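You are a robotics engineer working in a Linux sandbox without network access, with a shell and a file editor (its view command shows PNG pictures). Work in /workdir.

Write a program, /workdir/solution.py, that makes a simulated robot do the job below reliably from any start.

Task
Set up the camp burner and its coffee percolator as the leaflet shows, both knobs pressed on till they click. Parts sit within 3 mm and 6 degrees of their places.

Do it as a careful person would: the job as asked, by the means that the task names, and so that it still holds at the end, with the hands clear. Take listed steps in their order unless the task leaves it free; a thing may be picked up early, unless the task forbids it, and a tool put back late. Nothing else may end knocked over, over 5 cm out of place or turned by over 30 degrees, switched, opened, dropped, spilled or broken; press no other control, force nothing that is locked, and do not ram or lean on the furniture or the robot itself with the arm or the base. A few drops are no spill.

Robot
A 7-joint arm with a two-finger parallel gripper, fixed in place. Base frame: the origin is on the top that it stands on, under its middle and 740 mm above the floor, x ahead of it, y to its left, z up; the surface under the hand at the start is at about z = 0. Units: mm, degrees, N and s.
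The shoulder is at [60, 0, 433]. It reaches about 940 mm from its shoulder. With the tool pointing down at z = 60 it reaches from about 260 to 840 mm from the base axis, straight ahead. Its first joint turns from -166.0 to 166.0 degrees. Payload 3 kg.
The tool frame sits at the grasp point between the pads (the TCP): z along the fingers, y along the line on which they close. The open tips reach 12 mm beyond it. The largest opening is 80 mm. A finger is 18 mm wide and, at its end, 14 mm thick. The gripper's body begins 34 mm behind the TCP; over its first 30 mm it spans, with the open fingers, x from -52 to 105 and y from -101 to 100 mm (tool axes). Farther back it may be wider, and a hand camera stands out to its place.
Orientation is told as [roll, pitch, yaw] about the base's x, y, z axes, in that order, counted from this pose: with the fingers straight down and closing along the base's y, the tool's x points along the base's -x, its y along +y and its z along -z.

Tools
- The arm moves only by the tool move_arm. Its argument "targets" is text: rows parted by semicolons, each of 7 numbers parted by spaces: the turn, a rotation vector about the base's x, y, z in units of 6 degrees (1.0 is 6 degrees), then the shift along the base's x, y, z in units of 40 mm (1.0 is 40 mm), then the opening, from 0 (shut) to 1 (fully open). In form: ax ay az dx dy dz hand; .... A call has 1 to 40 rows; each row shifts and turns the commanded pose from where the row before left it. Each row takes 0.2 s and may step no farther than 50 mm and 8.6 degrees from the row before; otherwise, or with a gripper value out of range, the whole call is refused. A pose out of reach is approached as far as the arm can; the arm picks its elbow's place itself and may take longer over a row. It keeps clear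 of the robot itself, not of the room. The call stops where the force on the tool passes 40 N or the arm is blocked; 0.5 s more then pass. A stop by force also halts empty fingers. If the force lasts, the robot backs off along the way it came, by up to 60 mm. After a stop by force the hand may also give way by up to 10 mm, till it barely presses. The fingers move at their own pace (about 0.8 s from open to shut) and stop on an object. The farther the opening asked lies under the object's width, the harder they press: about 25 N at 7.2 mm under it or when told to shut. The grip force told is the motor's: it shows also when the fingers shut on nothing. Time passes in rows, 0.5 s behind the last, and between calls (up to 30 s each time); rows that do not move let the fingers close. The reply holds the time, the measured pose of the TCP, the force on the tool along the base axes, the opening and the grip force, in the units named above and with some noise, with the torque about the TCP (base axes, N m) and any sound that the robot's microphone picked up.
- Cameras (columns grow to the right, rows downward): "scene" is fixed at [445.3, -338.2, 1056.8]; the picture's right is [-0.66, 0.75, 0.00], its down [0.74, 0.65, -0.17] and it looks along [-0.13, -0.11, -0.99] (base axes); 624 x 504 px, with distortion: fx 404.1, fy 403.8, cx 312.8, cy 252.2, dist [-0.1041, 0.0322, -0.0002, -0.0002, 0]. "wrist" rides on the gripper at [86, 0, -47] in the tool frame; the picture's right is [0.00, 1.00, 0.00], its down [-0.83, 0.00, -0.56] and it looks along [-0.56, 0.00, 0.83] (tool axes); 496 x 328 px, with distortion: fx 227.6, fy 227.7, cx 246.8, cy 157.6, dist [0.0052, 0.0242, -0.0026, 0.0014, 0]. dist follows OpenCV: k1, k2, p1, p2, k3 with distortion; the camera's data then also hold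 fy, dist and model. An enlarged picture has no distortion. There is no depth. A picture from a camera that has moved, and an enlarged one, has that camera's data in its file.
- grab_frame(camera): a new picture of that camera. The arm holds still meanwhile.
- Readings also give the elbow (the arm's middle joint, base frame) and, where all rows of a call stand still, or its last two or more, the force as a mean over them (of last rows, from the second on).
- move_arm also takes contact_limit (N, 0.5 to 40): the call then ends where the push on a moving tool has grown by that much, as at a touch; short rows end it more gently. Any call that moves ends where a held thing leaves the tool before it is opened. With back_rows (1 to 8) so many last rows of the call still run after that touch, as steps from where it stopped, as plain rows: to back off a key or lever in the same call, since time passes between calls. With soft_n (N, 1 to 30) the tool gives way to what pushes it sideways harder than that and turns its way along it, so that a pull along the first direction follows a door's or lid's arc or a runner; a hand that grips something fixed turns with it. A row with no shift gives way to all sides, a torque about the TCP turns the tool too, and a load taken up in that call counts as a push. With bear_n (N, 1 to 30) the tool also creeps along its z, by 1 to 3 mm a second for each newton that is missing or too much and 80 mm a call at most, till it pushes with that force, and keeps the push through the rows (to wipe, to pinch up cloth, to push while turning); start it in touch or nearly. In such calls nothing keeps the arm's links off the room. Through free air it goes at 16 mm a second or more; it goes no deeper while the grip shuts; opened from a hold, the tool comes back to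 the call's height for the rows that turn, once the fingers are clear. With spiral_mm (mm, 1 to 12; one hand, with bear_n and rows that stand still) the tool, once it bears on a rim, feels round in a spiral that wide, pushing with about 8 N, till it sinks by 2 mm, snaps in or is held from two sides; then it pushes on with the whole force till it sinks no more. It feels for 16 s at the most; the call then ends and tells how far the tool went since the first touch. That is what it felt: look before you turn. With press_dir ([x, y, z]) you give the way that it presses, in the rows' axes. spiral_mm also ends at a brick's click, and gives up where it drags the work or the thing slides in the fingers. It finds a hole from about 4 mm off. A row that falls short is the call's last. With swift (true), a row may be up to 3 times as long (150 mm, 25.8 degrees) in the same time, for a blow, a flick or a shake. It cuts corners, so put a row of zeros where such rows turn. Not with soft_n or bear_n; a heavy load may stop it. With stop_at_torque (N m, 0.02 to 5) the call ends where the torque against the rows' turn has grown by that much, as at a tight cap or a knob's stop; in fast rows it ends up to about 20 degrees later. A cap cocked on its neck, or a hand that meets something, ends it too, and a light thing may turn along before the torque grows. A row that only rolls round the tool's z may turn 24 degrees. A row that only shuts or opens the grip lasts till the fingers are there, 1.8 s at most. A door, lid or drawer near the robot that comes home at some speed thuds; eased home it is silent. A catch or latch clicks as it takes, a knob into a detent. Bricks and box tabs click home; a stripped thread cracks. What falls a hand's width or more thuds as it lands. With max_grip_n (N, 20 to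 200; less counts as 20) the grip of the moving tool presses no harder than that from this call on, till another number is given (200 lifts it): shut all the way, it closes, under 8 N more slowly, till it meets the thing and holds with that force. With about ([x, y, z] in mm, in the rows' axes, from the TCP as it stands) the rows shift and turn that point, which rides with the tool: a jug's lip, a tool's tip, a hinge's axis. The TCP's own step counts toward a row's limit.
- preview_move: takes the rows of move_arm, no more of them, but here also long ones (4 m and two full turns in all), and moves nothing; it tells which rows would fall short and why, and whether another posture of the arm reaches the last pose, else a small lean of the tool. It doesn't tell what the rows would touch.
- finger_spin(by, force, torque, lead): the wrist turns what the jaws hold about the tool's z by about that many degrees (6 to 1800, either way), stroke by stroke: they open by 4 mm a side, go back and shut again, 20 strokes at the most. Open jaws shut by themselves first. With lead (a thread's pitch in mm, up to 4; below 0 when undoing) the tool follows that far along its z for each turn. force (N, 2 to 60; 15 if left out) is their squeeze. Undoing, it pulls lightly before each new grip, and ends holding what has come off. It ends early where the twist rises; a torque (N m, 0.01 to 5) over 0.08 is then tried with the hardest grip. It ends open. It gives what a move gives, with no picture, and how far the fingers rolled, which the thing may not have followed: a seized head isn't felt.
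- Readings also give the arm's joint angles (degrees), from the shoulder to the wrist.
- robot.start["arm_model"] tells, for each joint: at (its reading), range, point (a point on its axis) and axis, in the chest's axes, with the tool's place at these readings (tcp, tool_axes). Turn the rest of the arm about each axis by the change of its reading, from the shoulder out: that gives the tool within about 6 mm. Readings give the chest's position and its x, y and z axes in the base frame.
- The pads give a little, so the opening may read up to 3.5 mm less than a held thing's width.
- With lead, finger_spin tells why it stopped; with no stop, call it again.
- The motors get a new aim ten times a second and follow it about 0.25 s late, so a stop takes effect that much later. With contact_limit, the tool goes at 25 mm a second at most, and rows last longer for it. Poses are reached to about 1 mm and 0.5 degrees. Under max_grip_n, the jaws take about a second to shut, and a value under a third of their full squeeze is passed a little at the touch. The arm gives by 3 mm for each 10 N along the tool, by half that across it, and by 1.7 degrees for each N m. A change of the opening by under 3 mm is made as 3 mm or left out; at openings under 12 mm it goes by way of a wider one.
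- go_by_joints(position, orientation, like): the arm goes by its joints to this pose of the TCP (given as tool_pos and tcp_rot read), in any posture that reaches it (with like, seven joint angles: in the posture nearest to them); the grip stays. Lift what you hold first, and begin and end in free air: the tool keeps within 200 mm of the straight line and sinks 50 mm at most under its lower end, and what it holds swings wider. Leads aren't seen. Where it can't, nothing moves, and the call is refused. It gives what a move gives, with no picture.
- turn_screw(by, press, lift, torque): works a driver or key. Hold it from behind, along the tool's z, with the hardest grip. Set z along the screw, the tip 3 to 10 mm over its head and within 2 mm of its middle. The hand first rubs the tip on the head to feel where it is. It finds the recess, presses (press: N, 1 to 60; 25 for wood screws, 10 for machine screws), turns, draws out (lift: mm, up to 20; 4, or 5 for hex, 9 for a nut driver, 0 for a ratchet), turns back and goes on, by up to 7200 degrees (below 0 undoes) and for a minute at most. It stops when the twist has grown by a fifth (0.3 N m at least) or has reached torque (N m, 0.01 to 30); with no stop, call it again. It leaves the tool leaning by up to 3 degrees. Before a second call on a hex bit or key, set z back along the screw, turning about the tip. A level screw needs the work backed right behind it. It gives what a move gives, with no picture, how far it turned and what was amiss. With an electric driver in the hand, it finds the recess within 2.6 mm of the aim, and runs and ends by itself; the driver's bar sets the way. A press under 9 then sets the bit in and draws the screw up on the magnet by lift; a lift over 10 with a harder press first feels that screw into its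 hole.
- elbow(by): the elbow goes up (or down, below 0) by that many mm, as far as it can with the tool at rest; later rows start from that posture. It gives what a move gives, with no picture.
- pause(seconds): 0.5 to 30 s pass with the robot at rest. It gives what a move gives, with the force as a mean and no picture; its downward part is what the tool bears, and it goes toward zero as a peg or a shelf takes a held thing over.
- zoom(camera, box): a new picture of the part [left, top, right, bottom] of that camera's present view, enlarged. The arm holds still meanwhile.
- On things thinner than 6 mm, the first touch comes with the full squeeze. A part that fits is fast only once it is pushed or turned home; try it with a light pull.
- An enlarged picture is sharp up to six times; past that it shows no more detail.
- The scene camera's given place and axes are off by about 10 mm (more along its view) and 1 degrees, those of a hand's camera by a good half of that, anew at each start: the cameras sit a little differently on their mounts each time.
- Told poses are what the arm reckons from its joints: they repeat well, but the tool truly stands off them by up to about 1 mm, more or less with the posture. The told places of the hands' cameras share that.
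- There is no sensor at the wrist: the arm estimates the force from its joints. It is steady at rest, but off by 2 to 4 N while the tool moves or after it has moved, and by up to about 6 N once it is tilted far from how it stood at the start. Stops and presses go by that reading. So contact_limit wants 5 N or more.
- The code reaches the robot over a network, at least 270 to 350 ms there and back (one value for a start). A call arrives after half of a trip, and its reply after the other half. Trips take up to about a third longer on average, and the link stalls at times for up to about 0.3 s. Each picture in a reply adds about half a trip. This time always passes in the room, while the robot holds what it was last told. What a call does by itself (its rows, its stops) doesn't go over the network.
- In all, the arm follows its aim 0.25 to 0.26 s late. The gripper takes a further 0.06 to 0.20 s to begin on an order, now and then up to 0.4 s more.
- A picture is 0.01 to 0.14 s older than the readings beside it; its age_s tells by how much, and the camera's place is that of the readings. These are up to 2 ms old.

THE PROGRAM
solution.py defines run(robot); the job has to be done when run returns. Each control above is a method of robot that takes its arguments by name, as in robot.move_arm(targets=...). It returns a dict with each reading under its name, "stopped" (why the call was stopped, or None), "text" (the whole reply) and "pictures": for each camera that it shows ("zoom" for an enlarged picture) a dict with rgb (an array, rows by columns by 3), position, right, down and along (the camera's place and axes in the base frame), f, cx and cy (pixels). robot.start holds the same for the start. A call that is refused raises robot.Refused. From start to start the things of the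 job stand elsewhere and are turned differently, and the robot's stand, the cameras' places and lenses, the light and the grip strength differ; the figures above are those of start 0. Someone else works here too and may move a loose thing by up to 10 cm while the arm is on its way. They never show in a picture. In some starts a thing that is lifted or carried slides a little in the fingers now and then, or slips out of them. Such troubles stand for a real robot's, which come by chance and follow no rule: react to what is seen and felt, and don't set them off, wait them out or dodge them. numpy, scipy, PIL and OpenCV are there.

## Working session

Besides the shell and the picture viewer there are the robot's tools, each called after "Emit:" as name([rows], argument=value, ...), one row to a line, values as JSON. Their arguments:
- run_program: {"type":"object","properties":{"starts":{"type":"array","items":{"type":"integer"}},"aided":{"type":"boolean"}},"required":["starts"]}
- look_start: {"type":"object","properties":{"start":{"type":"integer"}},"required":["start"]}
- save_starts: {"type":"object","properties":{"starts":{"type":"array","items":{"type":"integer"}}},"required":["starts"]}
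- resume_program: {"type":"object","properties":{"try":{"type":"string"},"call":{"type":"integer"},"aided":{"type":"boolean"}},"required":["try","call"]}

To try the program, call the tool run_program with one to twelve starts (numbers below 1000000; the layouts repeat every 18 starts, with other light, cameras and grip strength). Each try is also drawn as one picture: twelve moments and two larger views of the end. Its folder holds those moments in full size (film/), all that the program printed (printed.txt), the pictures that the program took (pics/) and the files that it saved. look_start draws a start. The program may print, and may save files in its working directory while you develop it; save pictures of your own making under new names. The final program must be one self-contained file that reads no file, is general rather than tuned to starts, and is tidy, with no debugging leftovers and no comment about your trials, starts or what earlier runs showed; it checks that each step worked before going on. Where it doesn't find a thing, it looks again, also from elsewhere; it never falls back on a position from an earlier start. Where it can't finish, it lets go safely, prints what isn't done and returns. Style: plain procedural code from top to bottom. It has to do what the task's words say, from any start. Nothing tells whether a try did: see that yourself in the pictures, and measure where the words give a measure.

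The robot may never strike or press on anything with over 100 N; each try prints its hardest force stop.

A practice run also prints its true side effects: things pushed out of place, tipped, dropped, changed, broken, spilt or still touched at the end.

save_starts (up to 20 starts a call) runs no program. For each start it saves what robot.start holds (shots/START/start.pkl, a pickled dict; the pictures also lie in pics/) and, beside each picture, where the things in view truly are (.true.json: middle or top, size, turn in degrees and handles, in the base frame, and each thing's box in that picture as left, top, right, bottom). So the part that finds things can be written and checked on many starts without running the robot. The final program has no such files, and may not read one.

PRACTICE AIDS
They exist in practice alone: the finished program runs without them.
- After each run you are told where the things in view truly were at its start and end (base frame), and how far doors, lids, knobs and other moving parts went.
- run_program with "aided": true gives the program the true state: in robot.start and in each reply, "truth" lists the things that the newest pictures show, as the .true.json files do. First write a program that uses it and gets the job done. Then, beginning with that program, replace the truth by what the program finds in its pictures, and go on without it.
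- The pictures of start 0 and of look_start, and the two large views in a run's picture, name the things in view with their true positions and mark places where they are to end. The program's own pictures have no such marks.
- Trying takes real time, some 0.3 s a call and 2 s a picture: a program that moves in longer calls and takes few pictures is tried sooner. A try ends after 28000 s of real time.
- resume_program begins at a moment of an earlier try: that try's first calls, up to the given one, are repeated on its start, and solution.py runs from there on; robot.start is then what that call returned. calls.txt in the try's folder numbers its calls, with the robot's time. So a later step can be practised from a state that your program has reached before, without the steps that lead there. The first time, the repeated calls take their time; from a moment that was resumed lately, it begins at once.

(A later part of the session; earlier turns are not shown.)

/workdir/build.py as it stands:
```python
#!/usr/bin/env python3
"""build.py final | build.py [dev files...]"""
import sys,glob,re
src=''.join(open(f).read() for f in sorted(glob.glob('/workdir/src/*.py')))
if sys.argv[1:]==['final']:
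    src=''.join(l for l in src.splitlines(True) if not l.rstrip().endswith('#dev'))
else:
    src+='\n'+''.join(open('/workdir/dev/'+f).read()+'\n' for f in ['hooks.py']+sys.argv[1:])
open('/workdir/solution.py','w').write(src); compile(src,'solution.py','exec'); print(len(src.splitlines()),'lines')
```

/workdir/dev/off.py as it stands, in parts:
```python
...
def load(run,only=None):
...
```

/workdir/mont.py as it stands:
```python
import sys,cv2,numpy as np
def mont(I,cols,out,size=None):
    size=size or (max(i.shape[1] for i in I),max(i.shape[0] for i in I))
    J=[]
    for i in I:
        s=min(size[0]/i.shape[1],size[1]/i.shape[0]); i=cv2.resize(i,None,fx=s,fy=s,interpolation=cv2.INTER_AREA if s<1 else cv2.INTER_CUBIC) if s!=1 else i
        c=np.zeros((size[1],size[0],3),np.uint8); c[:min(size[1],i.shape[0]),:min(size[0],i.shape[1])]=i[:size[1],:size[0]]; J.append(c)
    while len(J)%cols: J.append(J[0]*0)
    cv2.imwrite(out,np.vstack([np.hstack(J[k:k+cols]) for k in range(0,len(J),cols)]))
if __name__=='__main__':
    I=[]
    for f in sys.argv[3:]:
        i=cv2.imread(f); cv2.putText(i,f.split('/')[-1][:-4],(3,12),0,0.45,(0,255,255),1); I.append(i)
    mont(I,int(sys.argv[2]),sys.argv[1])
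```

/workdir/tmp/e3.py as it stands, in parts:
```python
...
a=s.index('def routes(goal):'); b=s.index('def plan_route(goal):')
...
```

Emit:
run_program(starts=[137,138,139,140,141,142,143,144,145,146,147,148])

```text
start 137: the program ran to its end; ended at 1018 s after 453 calls; force stops 0; side effects: none; picture: runs/066_start137/film.png
truly, at the start (base frame, mm): camp burner middle [150.0, -481.0, 24.0], turned 93.0 degrees; burner head middle [74.0, -640.0, 21.0], turned 128.0 degrees; burner cap middle [46.0, -743.0, 16.0], turned 61.0 degrees; pot support middle [255.0, -640.0, 35.0], turned 98.0 degrees; pot support middle [205.0, -646.0, 35.0], turned 98.0 degrees; pot support middle [155.0, -653.0, 35.0], turned 98.0 degrees; coffee pot middle [100.0, -293.0, 68.0], turned 120.0 degrees; pump stem middle [158.0, -777.0, 68.0], turned 98.0 degrees; coffee basket middle [165.0, -156.0, 27.0], turned 90.0 degrees; spreader plate middle [272.0, -120.0, 14.0], turned 102.0 degrees; pot lid middle [245.0, -308.0, 19.0], turned 90.0 degrees; gas knob middle [288.0, -652.0, 16.0], turned -89.0 degrees; lid knob middle [223.0, -781.0, 21.0], turned 88.0 degrees; coffee pot board middle [170.0, -248.0, 4.0], turned 90.0 degrees
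truly, at the end (base frame, mm): camp burner middle [150.0, -481.0, 24.0], turned 93.0 degrees; pot support middle [152.0, -443.0, 61.0], turned 63.0 degrees; pot support middle [155.0, -518.0, 61.0], turned -57.0 degrees; coffee pot middle [132.0, -470.0, 138.0], turned 93.0 degrees; pot lid middle [132.0, -481.0, 203.0], turned 142.0 degrees; gas knob middle [222.0, -477.0, 34.0], turned -85.0 degrees; lid knob middle [132.0, -481.0, 215.0], turned -138.0 degrees

start 138: the program ran to its end; ended at 885 s after 387 calls; force stops 0; side effects: none; picture: runs/066_start138/film.png
truly, at the start (base frame, mm): camp burner middle [162.0, -493.0, 24.0], turned -50.0 degrees; burner head middle [109.0, -308.0, 21.0], turned 135.0 degrees; burner cap middle [-131.0, -339.0, 16.0], turned -62.0 degrees; pot support middle [-16.0, -438.0, 35.0], turned -47.0 degrees; pot support middle [21.0, -404.0, 35.0], turned -47.0 degrees; pot support middle [57.0, -370.0, 35.0], turned -47.0 degrees; coffee pot middle [364.0, -576.0, 68.0], turned -13.0 degrees; pump stem middle [56.0, -243.0, 68.0], turned 16.0 degrees; coffee basket middle [420.0, -717.0, 27.0], turned -43.0 degrees; spreader plate middle [303.0, -758.0, 14.0], turned 12.0 degrees; pot lid middle [231.0, -653.0, 19.0], turned -142.0 degrees; gas knob middle [-72.0, -305.0, 16.0], turned 172.0 degrees; lid knob middle [6.0, -191.0, 21.0], turned -35.0 degrees; burner board middle [18.0, -328.0, 12.0], turned -47.0 degrees; percolator leaflet middle [423.0, -266.0, 133.0], turned -34.0 degrees; coffee pot board middle [350.0, -658.0, 4.0], turned -43.0 degrees
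truly, at the end (base frame, mm): camp burner middle [162.0, -493.0, 24.0], turned -50.0 degrees; pot support middle [184.0, -525.0, 61.0], turned -80.0 degrees; pot support middle [135.0, -467.0, 61.0], turned 160.0 degrees; pot support middle [209.0, -453.0, 61.0], turned 40.0 degrees; coffee pot middle [183.0, -490.0, 138.0], turned -50.0 degrees; pot lid middle [176.0, -482.0, 203.0], turned 168.0 degrees; gas knob middle [107.0, -540.0, 34.0], turned 167.0 degrees; lid knob middle [176.0, -482.0, 215.0], turned -25.0 degrees; burner board middle [19.0, -328.0, 12.0], turned -47.0 degrees; percolator leaflet middle [423.0, -266.0, 133.0], turned -34.0 degrees; coffee pot board middle [350.0, -658.0, 4.0], turned -43.0 degrees

start 139: the program ran to its end; ended at 815 s after 390 calls; force stops 0; side effects: none; picture: runs/066_start139/film.png
truly, at the start (base frame, mm): camp burner middle [479.0, -178.0, 24.0], turned -179.0 degrees; burner head middle [175.0, -314.0, 22.0], turned -123.0 degrees; burner cap middle [164.0, -224.0, 16.0], turned -76.0 degrees; pot support middle [280.0, -337.0, 35.0], turned -8.0 degrees; pot support middle [287.0, -288.0, 35.0], turned -8.0 degrees; pot support middle [294.0, -238.0, 35.0], turned -8.0 degrees; coffee pot middle [656.0, -150.0, 68.0], turned 30.0 degrees; pump stem middle [324.0, -116.0, 68.0], turned -134.0 degrees; coffee basket middle [794.0, -215.0, 27.0], turned 0.0 degrees; spreader plate middle [803.0, -345.0, 14.0], turned -163.0 degrees; pot lid middle [642.0, -295.0, 19.0], turned 0.0 degrees; gas knob middle [174.0, -89.0, 16.0], turned -45.0 degrees; lid knob middle [247.0, -152.0, 21.0], turned -76.0 degrees; percolator leaflet middle [508.0, 75.0, 133.0], turned 3.0 degrees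; coffee pot board middle [702.0, -220.0, 4.0], turned 0.0 degrees; burner board middle [237.0, -230.0, 12.0], turned -8.0 degrees
truly, at the end (base frame, mm): camp burner middle [479.0, -178.0, 24.0], turned -179.0 degrees; pot support middle [440.0, -175.0, 61.0], turned 151.0 degrees; pot support middle [517.0, -174.0, 61.0], turned 31.0 degrees; pot support middle [480.0, -240.0, 61.0], turned -89.0 degrees; coffee pot middle [467.0, -197.0, 138.0], turned -179.0 degrees; pot lid middle [479.0, -198.0, 203.0], turned -30.0 degrees; gas knob middle [478.0, -106.0, 34.0], turned 1.0 degrees; lid knob middle [479.0, -198.0, 215.0], turned -60.0 degrees; coffee pot board middle [702.0, -220.0, 4.0], turned 0.0 degrees; percolator leaflet middle [508.0, 75.0, 133.0], turned 3.0 degrees; burner board middle [237.0, -231.0, 12.0], turned -8.0 degrees

start 140: the program ran to its end; ended at 1162 s after 487 calls; force stops 0; side effects: none; picture: runs/066_start140/film.png
truly, at the start (base frame, mm): camp burner middle [461.0, -215.0, 24.0], turned 6.0 degrees; burner head middle [206.0, -298.0, 23.0], turned -3.0 degrees; burner cap middle [140.0, -198.0, 16.0], turned -125.0 degrees; pot support middle [283.0, -312.0, 35.0], turned -3.0 degrees; pot support middle [286.0, -262.0, 35.0], turned -3.0 degrees; pot support middle [288.0, -212.0, 35.0], turned -3.0 degrees; coffee pot middle [663.0, -139.0, 68.0], turned 26.0 degrees; pump stem middle [293.0, -83.0, 68.0], turned 163.0 degrees; coffee basket middle [795.0, -214.0, 27.0], turned -4.0 degrees; spreader plate middle [760.0, -327.0, 14.0], turned 153.0 degrees; pot lid middle [638.0, -283.0, 19.0], turned -4.0 degrees; gas knob middle [229.0, -75.0, 16.0], turned -20.0 degrees;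 lid knob middle [224.0, -163.0, 21.0], turned 33.0 degrees; burner board middle [231.0, -209.0, 12.0], turned -3.0 degrees
truly, at the end (base frame, mm): camp burner middle [461.0, -215.0, 24.0], turned 6.0 degrees; burner head middle [460.0, -197.0, 48.0], turned 16.0 degrees; pot support middle [500.0, -215.0, 61.0], turned -24.0 degrees; pot support middle [424.0, -222.0, 61.0], turned -144.0 degrees; pot support middle [455.0, -153.0, 61.0], turned 96.0 degrees; coffee pot middle [471.0, -196.0, 138.0], turned 6.0 degrees; pot lid middle [460.0, -198.0, 203.0], turned 118.0 degrees; gas knob middle [468.0, -286.0, 34.0], turned -104.0 degrees; lid knob middle [460.0, -198.0, 215.0], turned 57.0 degrees; burner board middle [231.0, -209.0, 12.0], turned -3.0 degrees; percolator leaflet middle [505.0, 140.0, 133.0], turned 3.0 degrees; coffee pot board middle [703.0, -213.0, 4.0], turned -4.0 degrees

start 141: the program ran to its end; ended at 789 s after 371 calls; force stops 0; side effects: none; picture: runs/066_start141/film.png
truly, at the start (base frame, mm): camp burner middle [487.0, -193.0, 24.0], turned 130.0 degrees; burner head middle [801.0, -303.0, 21.0], turned 124.0 degrees; burner cap middle [568.0, -297.0, 16.0], turned -79.0 degrees; pot support middle [713.0, -219.0, 35.0], turned 131.0 degrees; pot support middle [675.0, -251.0, 35.0], turned 131.0 degrees; pot support middle [637.0, -284.0, 35.0], turned 131.0 degrees; coffee pot middle [289.0, -121.0, 68.0], turned 166.0 degrees; pump stem middle [578.0, -461.0, 64.0], turned -60.0 degrees; coffee basket middle [237.0, 22.0, 27.0], turned 136.0 degrees; spreader plate middle [315.0, 133.0, 14.0], turned -160.0 degrees; pot lid middle [436.0, -2.0, 19.0], turned 94.0 degrees; gas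 knob middle [742.0, -410.0, 16.0], turned -129.0 degrees; lid knob middle [514.0, -361.0, 19.0], turned -149.0 degrees; coffee pot board middle [306.0, -39.0, 4.0], turned 136.0 degrees; burner board middle [675.0, -328.0, 12.0], turned 131.0 degrees
truly, at the end (base frame, mm): camp burner middle [487.0, -193.0, 24.0], turned 130.0 degrees; pot support middle [466.0, -162.0, 61.0], turned 100.0 degrees; pot support middle [514.0, -220.0, 61.0], turned -20.0 degrees; pot support middle [440.0, -233.0, 61.0], turned -140.0 degrees; coffee pot middle [466.0, -197.0, 138.0], turned 130.0 degrees; pot lid middle [473.0, -205.0, 203.0], turned -137.0 degrees; gas knob middle [543.0, -147.0, 34.0], turned 121.0 degrees; lid knob middle [473.0, -205.0, 215.0], turned 50.0 degrees; percolator leaflet middle [309.0, -471.0, 133.0], turned 130.0 degrees; burner board middle [675.0, -327.0, 12.0], turned 131.0 degrees; coffee pot board middle [306.0, -39.0, 4.0], turned 136.0 degrees

start 142: the program ran to its end; ended at 789 s after 370 calls; force stops 0; side effects: none; picture: runs/066_start142/film.png
truly, at the start (base frame, mm): camp burner middle [145.0, -485.0, 24.0], turned 90.0 degrees; burner head middle [118.0, -641.0, 21.0], turned 50.0 degrees; burner cap middle [159.0, -788.0, 16.0], turned -109.0 degrees; pot support middle [283.0, -659.0, 35.0], turned 89.0 degrees; pot support middle [233.0, -658.0, 35.0], turned 89.0 degrees; pot support middle [183.0, -657.0, 35.0], turned 89.0 degrees; coffee pot middle [42.0, -337.0, 68.0], turned 175.0 degrees; pump stem middle [23.0, -808.0, 64.0], turned 157.0 degrees; coffee basket middle [165.0, -156.0, 27.0], turned 90.0 degrees; spreader plate middle [295.0, -162.0, 14.0], turned 148.0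 degrees; pot lid middle [249.0, -335.0, 19.0], turned 143.0 degrees; gas knob middle [314.0, -690.0, 16.0], turned 4.0 degrees; lid knob middle [218.0, -608.0, 21.0], turned 100.0 degrees; percolator leaflet middle [-169.0, -454.0, 133.0], turned 83.0 degrees; burner board middle [182.0, -714.0, 12.0], turned 89.0 degrees; coffee pot board middle [170.0, -248.0, 4.0], turned 90.0 degrees
truly, at the end (base frame, mm): camp burner middle [145.0, -485.0, 24.0], turned 90.0 degrees; burner head middle [127.0, -486.0, 48.0], turned -25.0 degrees; pot support middle [148.0, -447.0, 61.0], turned 60.0 degrees; pot support middle [149.0, -523.0, 61.0], turned -60.0 degrees; pot support middle [84.0, -486.0, 61.0], turned 179.0 degrees; coffee pot middle [127.0, -474.0, 138.0], turned 89.0 degrees; pot lid middle [128.0, -485.0, 203.0], turned 142.0 degrees; gas knob middle [217.0, -485.0, 34.0], turned 18.0 degrees; lid knob middle [128.0, -485.0, 215.0], turned 130.0 degrees; percolator leaflet middle [-169.0, -454.0, 133.0], turned 83.0 degrees; burner board middle [181.0, -714.0, 12.0], turned 89.0 degrees; coffee pot board middle [170.0, -248.0, 4.0], turned 90.0 degrees

start 143: the program ran to its end; ended at 897 s after 423 calls; force stops 0; side effects: none; picture: runs/066_start143/film.png
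truly, at the start (base frame, mm): camp burner middle [158.0, -499.0, 24.0], turned -57.0 degrees; burner head middle [-61.0, -377.0, 23.0], turned -45.0 degrees; burner cap middle [-29.0, -308.0, 16.0], turned 177.0 degrees; pot support middle [-14.0, -439.0, 35.0], turned -45.0 degrees; pot support middle [22.0, -403.0, 35.0], turned -45.0 degrees; pot support middle [57.0, -368.0, 35.0], turned -45.0 degrees; coffee pot middle [359.0, -570.0, 68.0], turned -15.0 degrees; pump stem middle [128.0, -334.0, 68.0], turned 134.0 degrees; coffee basket middle [410.0, -713.0, 27.0], turned -45.0 degrees; spreader plate middle [329.0, -788.0, 14.0], turned 72.0 degrees; pot lid middle [200.0, -681.0, 19.0], turned -52.0 degrees; gas knob middle [-72.0, -446.0, 12.0], turned 79.0 degrees; lid knob middle [90.0, -227.0, 21.0], turned -140.0 degrees; percolator leaflet middle [491.0, -330.0, 133.0], turned -47.0 degrees
truly, at the end (base frame, mm): camp burner middle [158.0, -500.0, 24.0], turned -57.0 degrees; pot support middle [176.0, -534.0, 61.0], turned -88.0 degrees; pot support middle [135.0, -470.0, 61.0], turned 153.0 degrees; pot support middle [210.0, -465.0, 61.0], turned 33.0 degrees; coffee pot middle [180.0, -499.0, 138.0], turned -57.0 degrees; pot lid middle [174.0, -489.0, 203.0], turned -93.0 degrees; gas knob middle [98.0, -538.0, 34.0], turned -113.0 degrees; lid knob middle [174.0, -489.0, 215.0], turned 178.0 degrees; burner board middle [16.0, -327.0, 12.0], turned -45.0 degrees; percolator leaflet middle [491.0, -330.0, 133.0], turned -47.0 degrees; coffee pot board middle [341.0, -652.0, 4.0], turned -45.0 degrees

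start 144: the program ran to its end; ended at 871 s after 404 calls; force stops 0; side effects: none; picture: runs/066_start144/film.png
truly, at the start (base frame, mm): camp burner middle [177.0, -487.0, 24.0], turned 84.0 degrees; burner head middle [93.0, -807.0, 21.0], turned 120.0 degrees; burner cap middle [216.0, -722.0, 16.0], turned 163.0 degrees; pot support middle [268.0, -651.0, 35.0], turned 90.0 degrees; pot support middle [218.0, -651.0, 35.0], turned 90.0 degrees; pot support middle [168.0, -651.0, 35.0], turned 90.0 degrees; coffee pot middle [100.0, -293.0, 68.0], turned 120.0 degrees; pump stem middle [35.0, -670.0, 68.0], turned 177.0 degrees; coffee basket middle [165.0, -156.0, 27.0], turned 90.0 degrees; spreader plate middle [298.0, -130.0, 14.0], turned 91.0 degrees; pot lid middle [245.0, -308.0, 19.0], turned 90.0 degrees; gas knob middle [115.0, -623.0, 16.0], turned -137.0 degrees; lid knob middle [23.0, -785.0, 18.0], turned -96.0 degrees; coffee pot board middle [170.0, -248.0, 4.0], turned 90.0 degrees; percolator leaflet middle [-132.0, -503.0, 133.0], turned 88.0 degrees; burner board middle [168.0, -709.0, 12.0], turned 90.0 degrees
truly, at the end (base frame, mm): camp burner middle [177.0, -487.0, 24.0], turned 84.0 degrees; pot support middle [184.0, -450.0, 61.0], turned 54.0 degrees; pot support middle [177.0, -525.0, 61.0], turned -66.0 degrees; pot support middle [116.0, -480.0, 61.0], turned 174.0 degrees; coffee pot middle [160.0, -473.0, 138.0], turned 84.0 degrees; pot lid middle [159.0, -484.0, 203.0], turned 69.0 degrees; gas knob middle [249.0, -494.0, 34.0], turned 21.0 degrees; lid knob middle [159.0, -484.0, 215.0], turned 153.0 degrees; percolator leaflet middle [-132.0, -503.0, 133.0], turned 88.0 degrees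; burner board middle [168.0, -708.0, 12.0], turned 90.0 degrees; coffee pot board middle [170.0, -248.0, 4.0], turned 90.0 degrees

start 145: the program ran to its end; ended at 893 s after 416 calls; force stops 0; side effects: none; picture: runs/066_start145/film.png
truly, at the start (base frame, mm): camp burner middle [506.0, 157.0, 24.0], turned 41.0 degrees; burner head middle [484.0, -18.0, 13.0], turned -148.0 degrees; burner cap middle [177.0, 63.0, 16.0], turned 60.0 degrees; pot support middle [437.0, 3.0, 35.0], turned 45.0 degrees; pot support middle [401.0, 39.0, 35.0], turned 45.0 degrees; pot support middle [366.0, 74.0, 35.0], turned 45.0 degrees; coffee pot middle [461.0, 356.0, 66.0], turned 46.0 degrees; pump stem middle [320.0, 163.0, 68.0], turned 155.0 degrees; coffee basket middle [715.0, 416.0, 27.0], turned 38.0 degrees; spreader plate middle [798.0, 362.0, 14.0], turned 114.0 degrees; pot lid middle [664.0, 234.0, 19.0], turned 111.0 degrees; gas knob middle [231.0, 27.0, 16.0], turned -174.0 degrees; lid knob middle [291.0, -49.0, 21.0], turned 22.0 degrees; yellow cloth middle [203.0, -185.0, 19.0], its own corners [[200.0, -194.0, 1.0], [259.0, -119.0, 6.0], [245.0, -112.0, 23.0], [203.0, -290.0, 1.0]], 29% lying open; burner board middle [325.0, 33.0, 12.0], turned 45.0 degrees
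truly, at the end (base frame, mm): camp burner middle [506.0, 157.0, 24.0], turned 41.0 degrees; pot support middle [538.0, 179.0, 61.0], turned 11.0 degrees; pot support middle [481.0, 129.0, 61.0], turned -108.0 degrees; pot support middle [465.0, 203.0, 61.0], turned 132.0 degrees; coffee pot middle [503.0, 178.0, 138.0], turned 42.0 degrees; pot lid middle [495.0, 171.0, 203.0], turned 169.0 degrees; gas knob middle [554.0, 103.0, 34.0], turned 168.0 degrees; lid knob middle [495.0, 171.0, 215.0], turned 49.0 degrees; burner board middle [325.0, 33.0, 12.0], turned 45.0 degrees; percolator leaflet middle [236.0, 416.0, 133.0], turned 35.0 degrees; coffee pot board middle [646.0, 356.0, 4.0], turned 38.0 degrees

start 146: the program ran to its end; ended at 854 s after 419 calls; force stops 0; side effects: none; picture: runs/066_start146/film.png
truly, at the start (base frame, mm): camp burner middle [459.0, -204.0, 24.0], turned 4.0 degrees; burner head middle [200.0, -123.0, 21.0], turned 91.0 degrees; burner cap middle [209.0, -366.0, 13.0], turned -39.0 degrees; pot support middle [280.0, -321.0, 35.0], turned 0.0 degrees; pot support middle [280.0, -271.0, 35.0], turned 0.0 degrees; pot support middle [280.0, -221.0, 35.0], turned 0.0 degrees; coffee pot middle [650.0, -164.0, 68.0], turned 33.0 degrees; pump stem middle [287.0, -136.0, 68.0], turned 0.0 degrees; coffee basket middle [790.0, -223.0, 27.0], turned 3.0 degrees; spreader plate middle [800.0, -310.0, 14.0], turned -175.0 degrees; pot lid middle [620.0, -345.0, 19.0], turned -40.0 degrees; gas knob middle [146.0, -147.0, 16.0], turned -107.0 degrees; lid knob middle [277.0, -73.0, 18.0], turned 22.0 degrees; percolator leaflet middle [396.0, 88.0, 133.0], turned -1.0 degrees; coffee pot board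 middle [699.0, -232.0, 4.0], turned 3.0 degrees; burner board middle [222.0, -222.0, 12.0], turned 0.0 degrees
truly, at the end (base frame, mm): camp burner middle [459.0, -204.0, 24.0], turned 4.0 degrees; pot support middle [497.0, -204.0, 61.0], turned -26.0 degrees; pot support middle [422.0, -210.0, 61.0], turned -145.0 degrees; pot support middle [455.0, -142.0, 61.0], turned 94.0 degrees; coffee pot middle [468.0, -186.0, 138.0], turned 3.0 degrees; pot lid middle [458.0, -187.0, 203.0], turned -172.0 degrees; gas knob middle [465.0, -275.0, 34.0], turned -88.0 degrees; lid knob middle [458.0, -187.0, 215.0], turned 40.0 degrees; percolator leaflet middle [396.0, 88.0, 133.0], turned -1.0 degrees; burner board middle [222.0, -222.0, 12.0], turned 0.0 degrees; coffee pot board middle [699.0, -232.0, 4.0], turned 3.0 degrees

start 147: the program ran to its end; ended at 799 s after 364 calls; force stops 0; side effects: none; picture: runs/066_start147/film.png
truly, at the start (base frame, mm): camp burner middle [142.0, -489.0, 24.0], turned 95.0 degrees; burner head middle [269.0, -722.0, 23.0], turned 90.0 degrees; burner cap middle [139.0, -809.0, 16.0], turned 72.0 degrees; pot support middle [278.0, -645.0, 35.0], turned 90.0 degrees; pot support middle [228.0, -645.0, 35.0], turned 90.0 degrees; pot support middle [178.0, -645.0, 35.0], turned 90.0 degrees; coffee pot middle [116.0, -297.0, 68.0], turned 118.0 degrees; pump stem middle [93.0, -638.0, 68.0], turned 90.0 degrees; coffee basket middle [187.0, -163.0, 27.0], turned 88.0 degrees; spreader plate middle [283.0, -199.0, 14.0], turned 88.0 degrees; pot lid middle [292.0, -329.0, 19.0], turned 124.0 degrees; gas knob middle [228.0, -806.0, 16.0], turned 59.0 degrees; lid knob middle [73.0, -701.0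, 21.0], turned 134.0 degrees; percolator leaflet middle [-139.0, -576.0, 133.0], turned 80.0 degrees
truly, at the end (base frame, mm): camp burner middle [142.0, -489.0, 24.0], turned 95.0 degrees; pot support middle [142.0, -452.0, 61.0], turned 65.0 degrees; pot support middle [149.0, -527.0, 61.0], turned -55.0 degrees; pot support middle [82.0, -495.0, 61.0], turned -175.0 degrees; coffee pot middle [124.0, -480.0, 138.0], turned 95.0 degrees; pot lid middle [125.0, -491.0, 203.0], turned -158.0 degrees; gas knob middle [214.0, -483.0, 34.0], turned -25.0 degrees; lid knob middle [125.0, -491.0, 215.0], turned 79.0 degrees; percolator leaflet middle [-139.0, -576.0, 133.0], turned 80.0 degrees; burner board middle [178.0, -703.0, 12.0], turned 90.0 degrees; coffee pot board middle [188.0, -255.0, 4.0], turned 88.0 degrees

start 148: the program ran to its end; ended at 998 s after 444 calls; force stops 0; side effects: none; picture: runs/066_start148/film.png
truly, at the start (base frame, mm): camp burner middle [455.0, -215.0, 24.0], turned 131.0 degrees; burner head middle [681.0, -468.0, 21.0], turned 89.0 degrees; burner cap middle [725.0, -388.0, 16.0], turned 148.0 degrees; pot support middle [671.0, -277.0, 35.0], turned 130.0 degrees; pot support middle [633.0, -309.0, 35.0], turned 130.0 degrees; pot support middle [595.0, -341.0, 35.0], turned 130.0 degrees; coffee pot middle [278.0, -137.0, 68.0], turned 165.0 degrees; pump stem middle [462.0, -426.0, 64.0], turned 49.0 degrees; spreader plate middle [260.0, 138.0, 10.0], turned -155.0 degrees; pot lid middle [391.0, -45.0, 19.0], turned 135.0 degrees; gas knob middle [737.0, -307.0, 16.0], turned 30.0 degrees; lid knob middle [582.0, -515.0, 21.0], turned -9.0 degrees; coffee pot board middle [296.0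, -55.0, 4.0], turned 135.0 degrees
truly, at the end (base frame, mm): camp burner middle [455.0, -215.0, 24.0], turned 131.0 degrees; pot support middle [433.0, -184.0, 61.0], turned 101.0 degrees; pot support middle [483.0, -240.0, 61.0], turned -19.0 degrees; pot support middle [409.0, -256.0, 61.0], turned -139.0 degrees; coffee pot middle [436.0, -218.0, 138.0], turned 132.0 degrees; pot lid middle [443.0, -226.0, 203.0], turned 117.0 degrees; gas knob middle [509.0, -167.0, 34.0], turned 42.0 degrees; lid knob middle [443.0, -226.0, 215.0], turned -42.0 degrees; burner board middle [632.0, -385.0, 12.0], turned 130.0 degrees; percolator leaflet middle [184.0, -394.0, 133.0], turned 122.0 degrees; coffee pot board middle [296.0, -55.0, 4.0], turned 135.0 degrees
```

```bash
cd /workdir; for r in runs/066_*; do echo $(basename $r) snaps $(grep -c "heard: snap" $r/log.txt) slips $(grep -c "left the tool" $r/log.txt) joints $(grep -c "BY JOINTS" $r/log.txt) lose: $(grep "LOSE" $r/log.txt | awk '{print $6,$7}' | tr '\n' ',') failed $(grep -c "GRASP FAILED" $r/log.txt) pot: $(grep "POT OFF" $r/log.txt | tail -1 | cut -c20-75) $(cat $r/printed.txt); done
```

```text
066_start137 snaps 2 slips 1 joints 0 lose: burner cap,basket [, failed 0 pot: 30 POT OFF [-0.5 -0.1 -0. 0. -0. -0.6] at [ 134. -48
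066_start138 snaps 2 slips 0 joints 0 lose: failed 0 pot: 06 POT OFF [ 0.4 -0.3 0.1 -0. 0. 0.4] at [ 176. -48
066_start139 snaps 2 slips 0 joints 0 lose: failed 0 pot: 06 POT OFF [ 0.7 0.2 0.2 -0.2 -0.1 0.4] at [ 478. -19
066_start140 snaps 2 slips 1 joints 0 lose: burner head,basket [, failed 1 pot: 38 POT OFF [-0.5 0.8 0. -0. -0. -0.6] at [ 461. -19
066_start141 snaps 2 slips 0 joints 0 lose: failed 0 pot: 02 POT OFF [ 0.3 0.5 0.2 -0. 0.1 0.2] at [ 472. -20
066_start142 snaps 2 slips 0 joints 0 lose: failed 0 pot: 03 POT OFF [-0.2 -0.2 0.1 -0.1 -0. 0.9] at [ 127. -48
066_start143 snaps 2 slips 0 joints 0 lose: failed 0 pot: 14 POT OFF [-0.5 0.1 -0.2 0. 0. 0.3] at [ 174. -48
066_start144 snaps 2 slips 0 joints 0 lose: burner head, failed 0 pot: 19 POT OFF [ 0.1 -1.2 0.2 0.1 0. -0. ] at [ 159. -48
066_start145 snaps 2 slips 0 joints 0 lose: failed 0 pot: 13 POT OFF [-0.4 -0.3 -0.2 0. -0.1 0.2] at [495. 170.
066_start146 snaps 2 slips 0 joints 0 lose: failed 0 pot: 14 POT OFF [ 0.3 0.4 -0.2 0. -0. 1.2] at [ 457. -18
066_start147 snaps 2 slips 0 joints 0 lose: failed 0 pot: 01 POT OFF [-0.3 0.3 -0.3 0. -0.1 0.1] at [ 125. -49
066_start148 snaps 2 slips 0 joints 1 lose: basket [227., failed 0 pot: 21 POT OFF [-1.4 -1.1 -0.1 0. 0.1 -0.3] at [ 444. -22
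```

View /workdir/runs/066_start140/film.png

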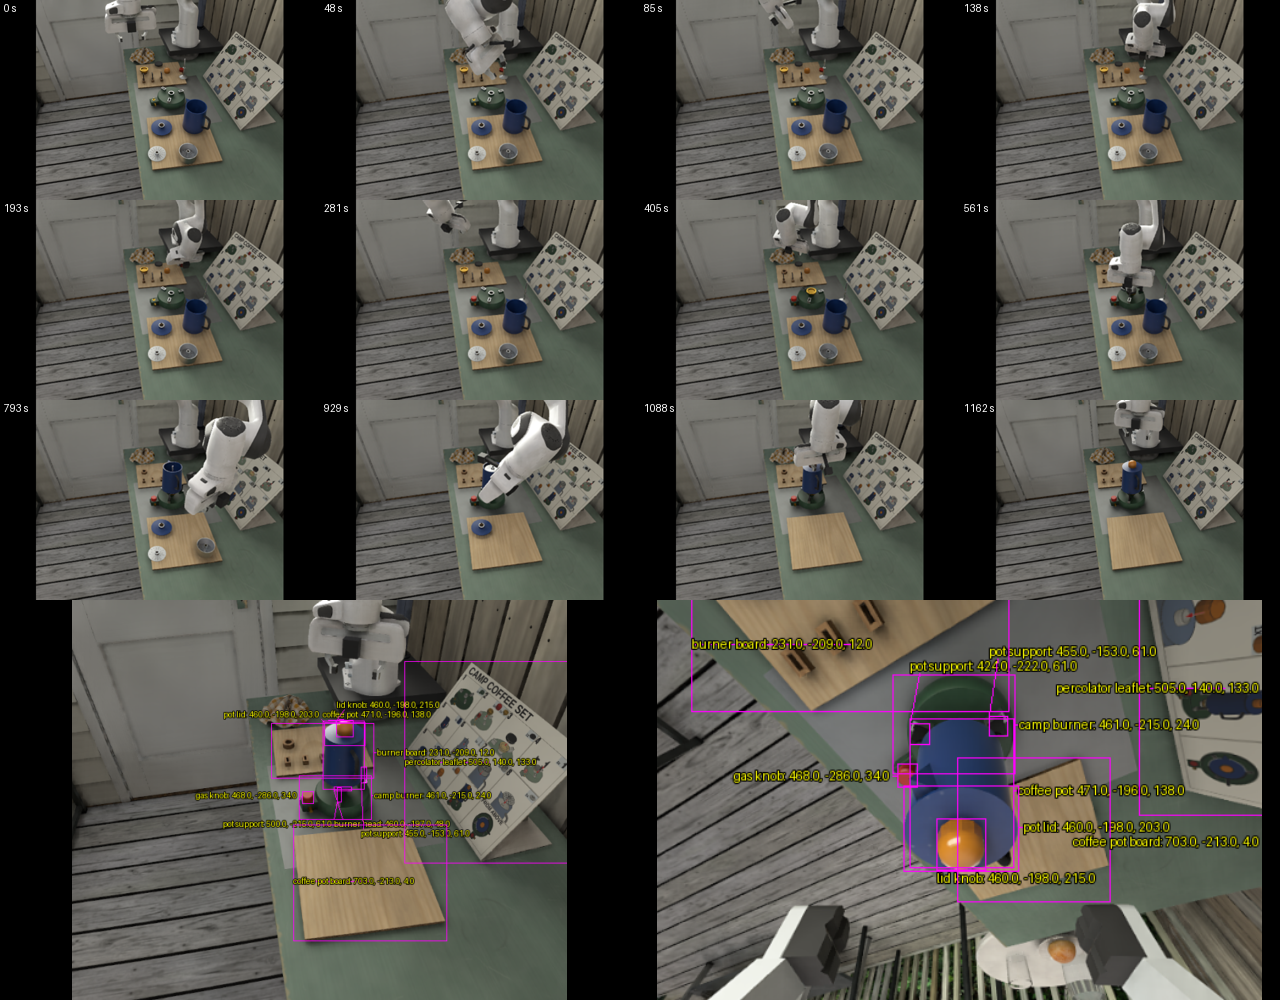

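```bash
cd /workdir && grep -A4 -B3 "BY JOINTS" runs/066_start148/log.txt | cut -c1-150; grep "POT OFF\| side " runs/066_start139/log.txt | cut -c1-170; grep "mount" runs/066_start139/log.txt; python3 - <<'E'
exec(open('/workdir/dev/off.py').read())
for s in (139,148,140):
    L=pickle.load(open(f'/workdir/runs/066_start{s}/log.pkl','rb')); print(s,{k:L['things'][k][:3,3].round(1) for k in ('burner','pot','knobbed lid')})
E
```

```text
 556.5  875 c252 p74 travel [270.   7. 293.] 20
 560.0  877 c253 p74   arm room -25
 560.0  877 c253 p74 travel [268.  18. 293.] 20
 560.0  877 c253 p74 BY JOINTS -4.0 57.0
 572.9  918 c262 p75  zoom for basket 0.84
 572.9  936 c263 p76   any way 180:0.91/143 20:0.70/73 26:0.76/111 103:0.40/15 135:0.50/28 162:0.79/56 165:0.79/57
 572.9  936 c263 p76  zoom for basket 0.69
 572.9  947 c264 p77   any way 86:0.61/26 29:0.30/-0 63:0.62/35 102:0.65/21 106:0.52/16 150:0.43/17 167:0.36/6
 528.5  859 c248 p72 side q 0.69 0.74 [0.5 2.1 0.3 0.  0.1 1.2]
 528.5  859 c248 p72 side q 0.82 0.70 [ 0.6 -0.5  0.3 -0.   0.1  0.3]
 528.5  859 c248 p72 side q 0.87 0.75 [ 2.1 -1.   0.2 -0.   0.   0.3]
 528.5  859 c248 p72 POT OFF [ 1.1  0.2  0.3 -0.   0.1  0.6] at [ 478. -196.   78.] tilt 0 at [ 479. -196.    0.] tilt 0
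 802.0 1154 c387 p106 side q 0.83 0.80 [ 0.9  1.2  0.2 -0.2 -0.1  0.9]
 802.0 1154 c387 p106 side q 0.82 0.77 [-0.1 -0.   0.1 -0.2 -0.1 -0. ]
 802.0 1154 c387 p106 side q 0.80 0.78 [ 1.3 -0.6  0.1 -0.2 -0.1  0.5]
 802.0 1154 c387 p106 POT OFF [ 0.7  0.2  0.2 -0.2 -0.1  0.4] at [ 478. -196.   78.] tilt 0 at [ 479. -196.    1.] tilt 0
  35.9   41 c18 p7 mount [-0.46  0.12 -6.68  0.69  0.18  0.5 ] misfit 1.0
139 {'burner': array([ 479. , -196.3,    0.5]), 'pot': array([ 478.3, -196.5,   78.3]), 'knobbed lid': array([ 478.7, -197.7,  191.9])}
148 {'burner': array([ 442.2, -225.8,    0.1]), 'pot': array([ 443.6, -224.8,   78.3]), 'knobbed lid': array([ 444.3, -225.5,  192.2])}
140 {'burner': array([ 460.1, -197.4,    0.2]), 'pot': array([ 460.6, -198.1,   78.2]), 'knobbed lid': array([ 462.4, -198.1,  192.1])}
```

```bash
cd /workdir && ./build.py final && grep -n "#dev\|note(\|truth\|open(" solution.py; awk 'length>120' solution.py | wc -l; python3 -m pyflakes solution.py 2>&1 | head; python3 - <<'E'
import ast,re
s=open('/workdir/solution.py').read(); t=ast.parse(s)
names=[n.name for n in t.body if isinstance(n,ast.FunctionDef)]+[x.id for n in t.body if isinstance(n,ast.Assign) for y in n.targets for x in ast.walk(y) if isinstance(x,ast.Name)]
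print('unused',[n for n in names if len(re.findall(r'\b'+n+r'\b',s))<2])
for f in t.body:
    if isinstance(f,ast.FunctionDef):
        st={x.id for x in ast.walk(f) if isinstance(x,ast.Name) and isinstance(x.ctx,ast.Store)}|{a.arg for a in f.args.args}; ld={x.id for x in ast.walk(f) if isinstance(x,ast.Name) and isinstance(x.ctx,ast.Load)}
        if st-ld-{'_'}: print(f.name,st-ld-{'_'})
E
sed -n 1,305p solution.py
```

```text
1996 lines
0
python3.13: No module named pyflakes
unused []
"""Sets up the camp burner and its percolator.

Every thing is found by matching the edges of its shape in the hand camera's pictures.
Poses are 4 x 4 matrices in mm; a part's frame has its origin in the middle of its foot.
"""
from itertools import chain
from types import SimpleNamespace

import cv2
import numpy as np
from scipy.optimize import least_squares
from scipy.spatial import Delaunay, cKDTree
from scipy.spatial.transform import Rotation

S = SimpleNamespace()


# ---------------------------------------------------------------- geometry

def turn(x=0.0, y=0.0, z=0.0):
    pose = np.eye(4)
    pose[:3, :3] = Rotation.from_rotvec(np.radians([x, y, z])).as_matrix()
    return pose


def shift(x=0.0, y=0.0, z=0.0):
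    pose = np.eye(4)
    pose[:3, 3] = x, y, z
    return pose


def shifted(poses, steps):
    """A stack of poses, each shifted by the step or by its own one."""
    result = poses.copy()
    result[:, :3, 3] += steps
    return result


def apply(pose, points):
    return np.asarray(points) @ pose[:3, :3].T + pose[:3, 3]


def unit(vectors):
    return vectors / np.maximum(np.linalg.norm(vectors, axis=-1, keepdims=True), 1e-9)


def moved(pose, step):
    """The pose shifted by step[:3] and turned about its own origin by step[3:] (degrees)."""
    result = turn(*step[3:]) @ pose
    result[:3, 3] = pose[:3, 3] + step[:3]
    return result


def difference(start, end):
    """The step for which moved(start, step) is end; also for stacks of poses."""
    spin = Rotation.from_matrix(end[..., :3, :3] @ np.swapaxes(start[..., :3, :3], -1, -2))
    return np.concatenate([end[..., :3, 3] - start[..., :3, 3], np.degrees(spin.as_rotvec())], -1)


def distance(start, end):
    return np.linalg.norm(end[..., :3, 3] - start[..., :3, 3], axis=-1)


def tilt(pose):
    return np.degrees(np.arccos(np.clip(pose[..., 2, 2], -1, 1)))


def heading(pose):
    return np.degrees(np.arctan2(pose[1, 0] - pose[0, 1], pose[0, 0] + pose[1, 1]))


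def upright(pose):
    return shift(*pose[:3, 3]) @ turn(z=heading(pose))


def lattice(xs, ys, zs):
    return np.stack(np.meshgrid(xs, ys, zs, indexing='ij'), -1).reshape(-1, 3).astype(float)


def spaced(start, end, spacing):
    """Evenly spread points along a segment, without its ends."""
    count = int(np.linalg.norm(end - start) / spacing + 0.63)
    return start + (np.arange(count)[:, None] + 0.5) / max(count, 1) * (end - start)


def circle(radius, height, spacing):
    angles = np.linspace(0, 2 * np.pi, max(8, int(2 * np.pi * radius / spacing)), endpoint=False)
    return np.stack([radius * np.cos(angles), radius * np.sin(angles), np.full(len(angles), height)], 1)


def loop(corners):
    return list(zip(corners, np.roll(corners, -1, 0)))


DOWN = turn(y=180)


# ---------------------------------------------------------------- the shapes of the things

def stencil(polygon):
    """A polygon as a mask of quarter millimetres, shrunk by one of them."""
    low = polygon.min(0) - 1
    mask = np.zeros(np.ceil((polygon.max(0) + 1 - low) * 4).astype(int)[::-1], np.uint8)
    cv2.fillPoly(mask, [np.round((polygon - low) * 64).astype(np.int32)], 1, shift=4)
    return low, cv2.erode(mask, np.ones((3, 3), np.uint8)) > 0


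def covers(solid, across, up):
    low, mask = solid['stencil']
    column = np.clip((across - low[0]) * 4 + 0.5, 0, mask.shape[1] - 1).astype(np.int32)
    row = np.clip((up - low[1]) * 4 + 0.5, 0, mask.shape[0] - 1).astype(np.int32)
    return mask[row, column]


def turned(profile, rims=(), walls=(), frame=np.eye(4)):
    """A round solid from (radius, height) pairs; rims numbers its sharp corners, walls the faces that outline it."""
    profile = np.array(profile, float)
    filled = np.where([True, False] & (profile == 0), -1, profile)
    return dict(form='turned', corners=profile, rims=rims, walls=walls, frame=frame, stencil=stencil(filled))


def slab(polygon, half, frame=np.eye(4), drawn=True):
    """A flat solid from (x, z) corners that reaches half its thickness to either side."""
    polygon = np.array(polygon, float)
    front, back = np.insert(polygon, 1, half, 1), np.insert(polygon, 1, -half, 1)
    segments = loop(front) + loop(back) + list(zip(front, back)) if drawn else []
    return dict(form='slab', corners=polygon, half=half, segments=segments, frame=frame, stencil=stencil(polygon))


def block(x0, x1, half, z0, z1, frame=np.eye(4)):
    return slab([(x0, z0), (x1, z0), (x1, z1), (x0, z1)], half, frame, drawn=False)


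def tube(path, radius):
    """Round rods from one (x, z) corner to the next."""
    return [turned([(0, 0), (radius, 0), (radius, np.hypot(*run)), (0, np.hypot(*run))], (), (1,),
                   shift(x, 0, z) @ turn(y=np.degrees(np.arctan2(*run))))
            for (x, z), run in zip(path, np.diff(path, axis=0))]


def creases(corners, frame=np.eye(4)):
    return dict(form='lines', segments=loop(np.array(corners, float)), frame=frame)


def rectangle(half_x, half_y, height, frame=np.eye(4)):
    return creases(np.array([(-1, -1, 1), (1, -1, 1), (1, 1, 1), (-1, 1, 1)]) * [half_x, half_y, height], frame)


def placed(solids, frames):
    return [dict(solid, frame=frame @ solid['frame']) for frame in frames for solid in solids]


SLOTS = [turn(z=angle) @ shift(x=51) for angle in (90, 210, 330)]
VALVE = shift(y=-90)
SHEET = turn(x=60) @ shift(y=150)
HOLDERS = {'support 1': shift(y=50), 'support 2': shift(), 'support 3': shift(y=-50)}
RING = shift(-85, -40)
SHAPES = {
    'burner': [
        turned([(0, 0), (72, 0), (72, 18), (66, 32), (0, 32)]),
        turned([(14, 32), (14, 48), (10.75, 48), (9.45, 46.5), (9.45, 32)], (1, 2, 3)),
        turned([(0, 24), (7, 24), (7, 26), (2.5, 26), (2.5, 36), (0, 36)], (2,), (3,), VALVE),
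        block(-16, 16, 19, 0, 24, shift(y=-89)),
        *[block(-12, 12, 6.5, 32, 48, slot) for slot in SLOTS],
        *[rectangle(*half, 48, slot) for slot in SLOTS for half in ((12, 6.5), (9.85, 3.85))]],
    'gas knob': [turned([(0, 9), (3.6, 9), (3.6, 0), (14, 0), (14, 14), (12, 16), (0, 16)], (2, 3, 4, 5), (3,))],
    'burner head': [turned([(0, 0), (7.6, 0), (9, 1.4), (9, 13), (24, 16), (24, 26), (18.4, 26), (16.9, 24.3),
                            (16.9, 19), (0, 19)], (1, 4, 5, 6, 7, 8), (2, 4))],
    'burner cap': [turned([(0, 0), (15, 0), (16, 1), (16, 6), (25, 6), (25, 13.7), (22, 16), (0, 16)], (1, 4), (4, 5))],
    'support': [slab([(-8, 0), (8, 0), (8, 54), (3, 54), (-1.5, 44), (-23, 44), (-23, 39), (-8, 30)], 2)],
    'pot': [
        turned([(0, 0), (47.6, 0), (43, 120), (41.2, 120), (40, 118.5), (44.6, 4), (31, 4), (31, 10), (28.2, 10),
                (25.7, 7), (25.7, 4), (0, 4)], (1, 2, 4), (1,)),
        *tube([(43, 104), (70, 104), (78, 95.5), (78, 51.5), (46, 35)], 4.5),
        slab([(-43, 116), (-59, 117), (-44, 82)], 1.5, drawn=False),
        *[creases([(-41.8, side, 117), (-62.3, 0, 119), (-45.5, 0, 74)]) for side in (-10.7, 10.7)]],
    'pump stem': [turned([(0, 0), (25, 0), (25, 3), (3.5, 13.5), (3.5, 62), (8, 62), (8, 65), (3.5, 65), (3.5, 119),
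                          (2.5, 120), (0, 120)], (1, 2, 6, 9), (3, 7))],
    'stem foot': [turned([(0, 0), (25, 0), (25, 3), (0, 15)], (1, 2))],
    'basket': [turned([(3.9, 0), (35, 0), (35, 38), (32.4, 38), (32.4, 2), (7, 2), (7, 36), (5.2, 36), (3.9, 34.7)],
                      (1, 2, 3, 6, 7), (1, 5))],
    'spreader plate': [turned([(3.9, 0), (35, 0), (35, 2.5), (8.5, 2.5), (8.5, 12), (5.4, 12), (3.9, 10.5)],
                              (1, 2, 3, 4, 5), (3,))],
    'lid': [turned([(9.8, 6), (12.7, 6), (35.6, 6), (35.6, 0), (38, 0), (39, 1), (39, 6), (45, 6), (45, 8.5),
                    (12.9, 10), (12.9, 20.5), (12, 22), (9.8, 22)], (0, 1, 3, 7, 8, 11, 12), (9,))],
    'lid knob': [turned([(0, 12), (13.2, 12), (13.2, 0), (17.6, 0), (17.6, 13), (16, 20), (12, 24), (5, 26), (0, 26)],
                        (2, 3, 4), (3, 4))],
    'holder': [block(-13.2, 13.2, 7.2, 0, 15), rectangle(13.2, 7.2, 15)],
    'stand': [block(-260, 90, 203, 75, 100, shift(y=72))],
    'robot': [turned([(0, 100), (95, 100), (95, 480), (0, 480)]), block(-160, 0, 95, 100, 150)],
    'leaflet': [
        slab([(-150, 0), (150, 0), (0, -130)], 210, SHEET @ turn(z=90), drawn=False),
        rectangle(210, 150, 0, SHEET)],
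}
SHAPES['rack'] = [turned([(9.6, 0), (17, 0), (17, 15), (9.6, 15)], (2, 3), (1,), RING),
                  *placed(SHAPES['holder'], HOLDERS.values())]
SHAPES['knobbed lid'] = SHAPES['lid'] + placed(SHAPES['lid knob'], [shift(z=10)])
SHAPES['full rack'] = SHAPES['rack'] + placed(SHAPES['support'], HOLDERS.values())


def surface(solids, spacing):
    """Points spread over the faces of solids."""
    points = []
    for solid in solids:
        if solid['form'] == 'lines':
            continue
        rim = np.vstack([solid['corners']] + [spaced(a, b, spacing) for a, b in loop(solid['corners'])])
        if solid['form'] == 'turned':
            own = np.vstack([circle(radius, height, spacing) for radius, height in rim])
        else:
            half, low, high = solid['half'], rim.min(0), rim.max(0)
            faces = lattice(np.arange(low[0], high[0], spacing), [-half, half], np.arange(low[1], high[1], spacing))
            own = np.vstack([faces[covers(solid, faces[:, 0], faces[:, 2])]]
                            + [np.insert(rim, 1, y, 1) for y in np.linspace(-half, half, int(2 * half / spacing) + 2)])
        points.append(apply(solid['frame'], own))
    return np.vstack(points)


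def outline(solids, eye, spacing):
    """Points and directions of the edges that solids may show to an eye."""
    points, directions = [], []
    for solid in solids:
        segments, pieces = list(solid.get('segments', [])), []
        if solid['form'] == 'turned':
            x, y, z = own_eye = apply(np.linalg.inv(solid['frame']), eye)
            for index in {wall + end for wall in solid['walls'] for end in (0, 1)} - set(solid['rims']):
                ring = circle(*solid['corners'][index], spacing)
                sight = own_eye - ring
                outward = (sight * unit(ring * [1, 1, 0])).sum(1)
                below, above = (rise * outward - run * sight[:, 2] > 0
                                for run, rise in np.diff(solid['corners'][index - 1:index + 2], axis=0))
                pieces.append((ring[below != above], unit(np.cross([0, 0, 1], ring[below != above]))))
            for index in solid['rims']:
                ring = circle(*solid['corners'][index], spacing)
                pieces.append((ring, unit(np.cross([0, 0, 1], ring))))
            for index in solid['walls']:
                (r0, z0), (r1, z1) = solid['corners'][index:index + 2]
                cosine = (r0 + (r1 - r0) * (z - z0) / (z1 - z0)) / max(np.hypot(x, y), 1e-9)
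                for angle in np.arctan2(y, x) + np.array([1, -1]) * np.arccos(cosine) if abs(cosine) < 1 else []:
                    c, s = np.cos(angle), np.sin(angle)
                    segments.append(np.array([[r0 * c, r0 * s, z0], [r1 * c, r1 * s, z1]]))
        for start, end in segments:
            line = spaced(start, end, spacing)
            pieces.append((line, np.tile(unit(end - start), (len(line), 1))))
        for own, along in pieces:
            points.append(apply(solid['frame'], own))
            directions.append(along @ solid['frame'][:3, :3].T)
    return np.vstack(points), np.vstack(directions)


RAY = np.concatenate([np.arange(0.3, 6, 0.45), np.arange(6, 40, 1.0), np.arange(40, 260, 2.0),
                      np.arange(260, 500, 10.0)]).astype(np.float32)


def hidden(solids, pose, points, eye):
    """Which points the solids, standing at a pose, hide from an eye."""
    rays, lengths = unit(eye - points), np.linalg.norm(eye - points, axis=1, keepdims=True)
    result = np.zeros(len(points), bool)
    for solid in solids:
        if solid['form'] == 'lines':
            continue
        inverse = np.linalg.inv(pose @ solid['frame'])
        starts, ways = apply(inverse, points), rays @ inverse[:3, :3].T
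        ahead = np.maximum(-(starts * ways).sum(1, keepdims=True), 0)
        size = np.hypot(np.linalg.norm(solid['corners'], axis=1).max(), solid.get('half', 0))
        near = np.flatnonzero((np.linalg.norm(starts + ahead * ways, axis=1) < size) & ~result)
        skipped = np.maximum(ahead - size, 0)
        starts, before_eye = starts + skipped * ways, RAY < (lengths - skipped)[near]
        x, y, z = [starts[near, i, None].astype(np.float32) + ways[near, i, None].astype(np.float32) * RAY
                   for i in range(3)]
        if solid['form'] == 'turned':
            result[near] = (covers(solid, np.hypot(x, y), z) & before_eye).any(1)
        else:
            result[near] = (covers(solid, x, z) & (np.abs(y) < solid['half'] - 0.2) & before_eye).any(1)
    return result


def kind(name):
    return name.rstrip(' 0123456789')


LARGE = ('stand', 'robot', 'leaflet')
SKINS = {name: surface(solids, 12 if name in LARGE else 6) for name, solids in SHAPES.items()}
SKINS['full rack'] = SKINS['full rack'][SKINS['full rack'][:, 2] > 17]
CENTRES = {name: (skin.min(0) + skin.max(0)) / 2 * [name == 'support', 0, 1] for name, skin in SKINS.items()}
SIZES = {name: np.linalg.norm(skin - CENTRES[name], axis=1).max() for name, skin in SKINS.items()}
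RADII = {name: np.hypot(*skin[skin[:, 2] < skin[:, 2].min() + 25, :2].T).max() for name, skin in SKINS.items()}


def skin_of(name, pose):
    return apply(pose, SKINS[kind(name)])


def middle_of(name, pose):
    return apply(pose, CENTRES[kind(name)])


def astray(pose):
    """Whether a thing doesn't simply stand on the table or a board."""
    return tilt(pose) > 26 or pose[2, 3] > 14


def solids_of(name, pose):
    """A thing's solids; a support that stands on the board has its holder round it."""
    return SHAPES[kind(name)] + (SHAPES['holder'] if kind(name) == 'support' and not astray(pose) else [])
```

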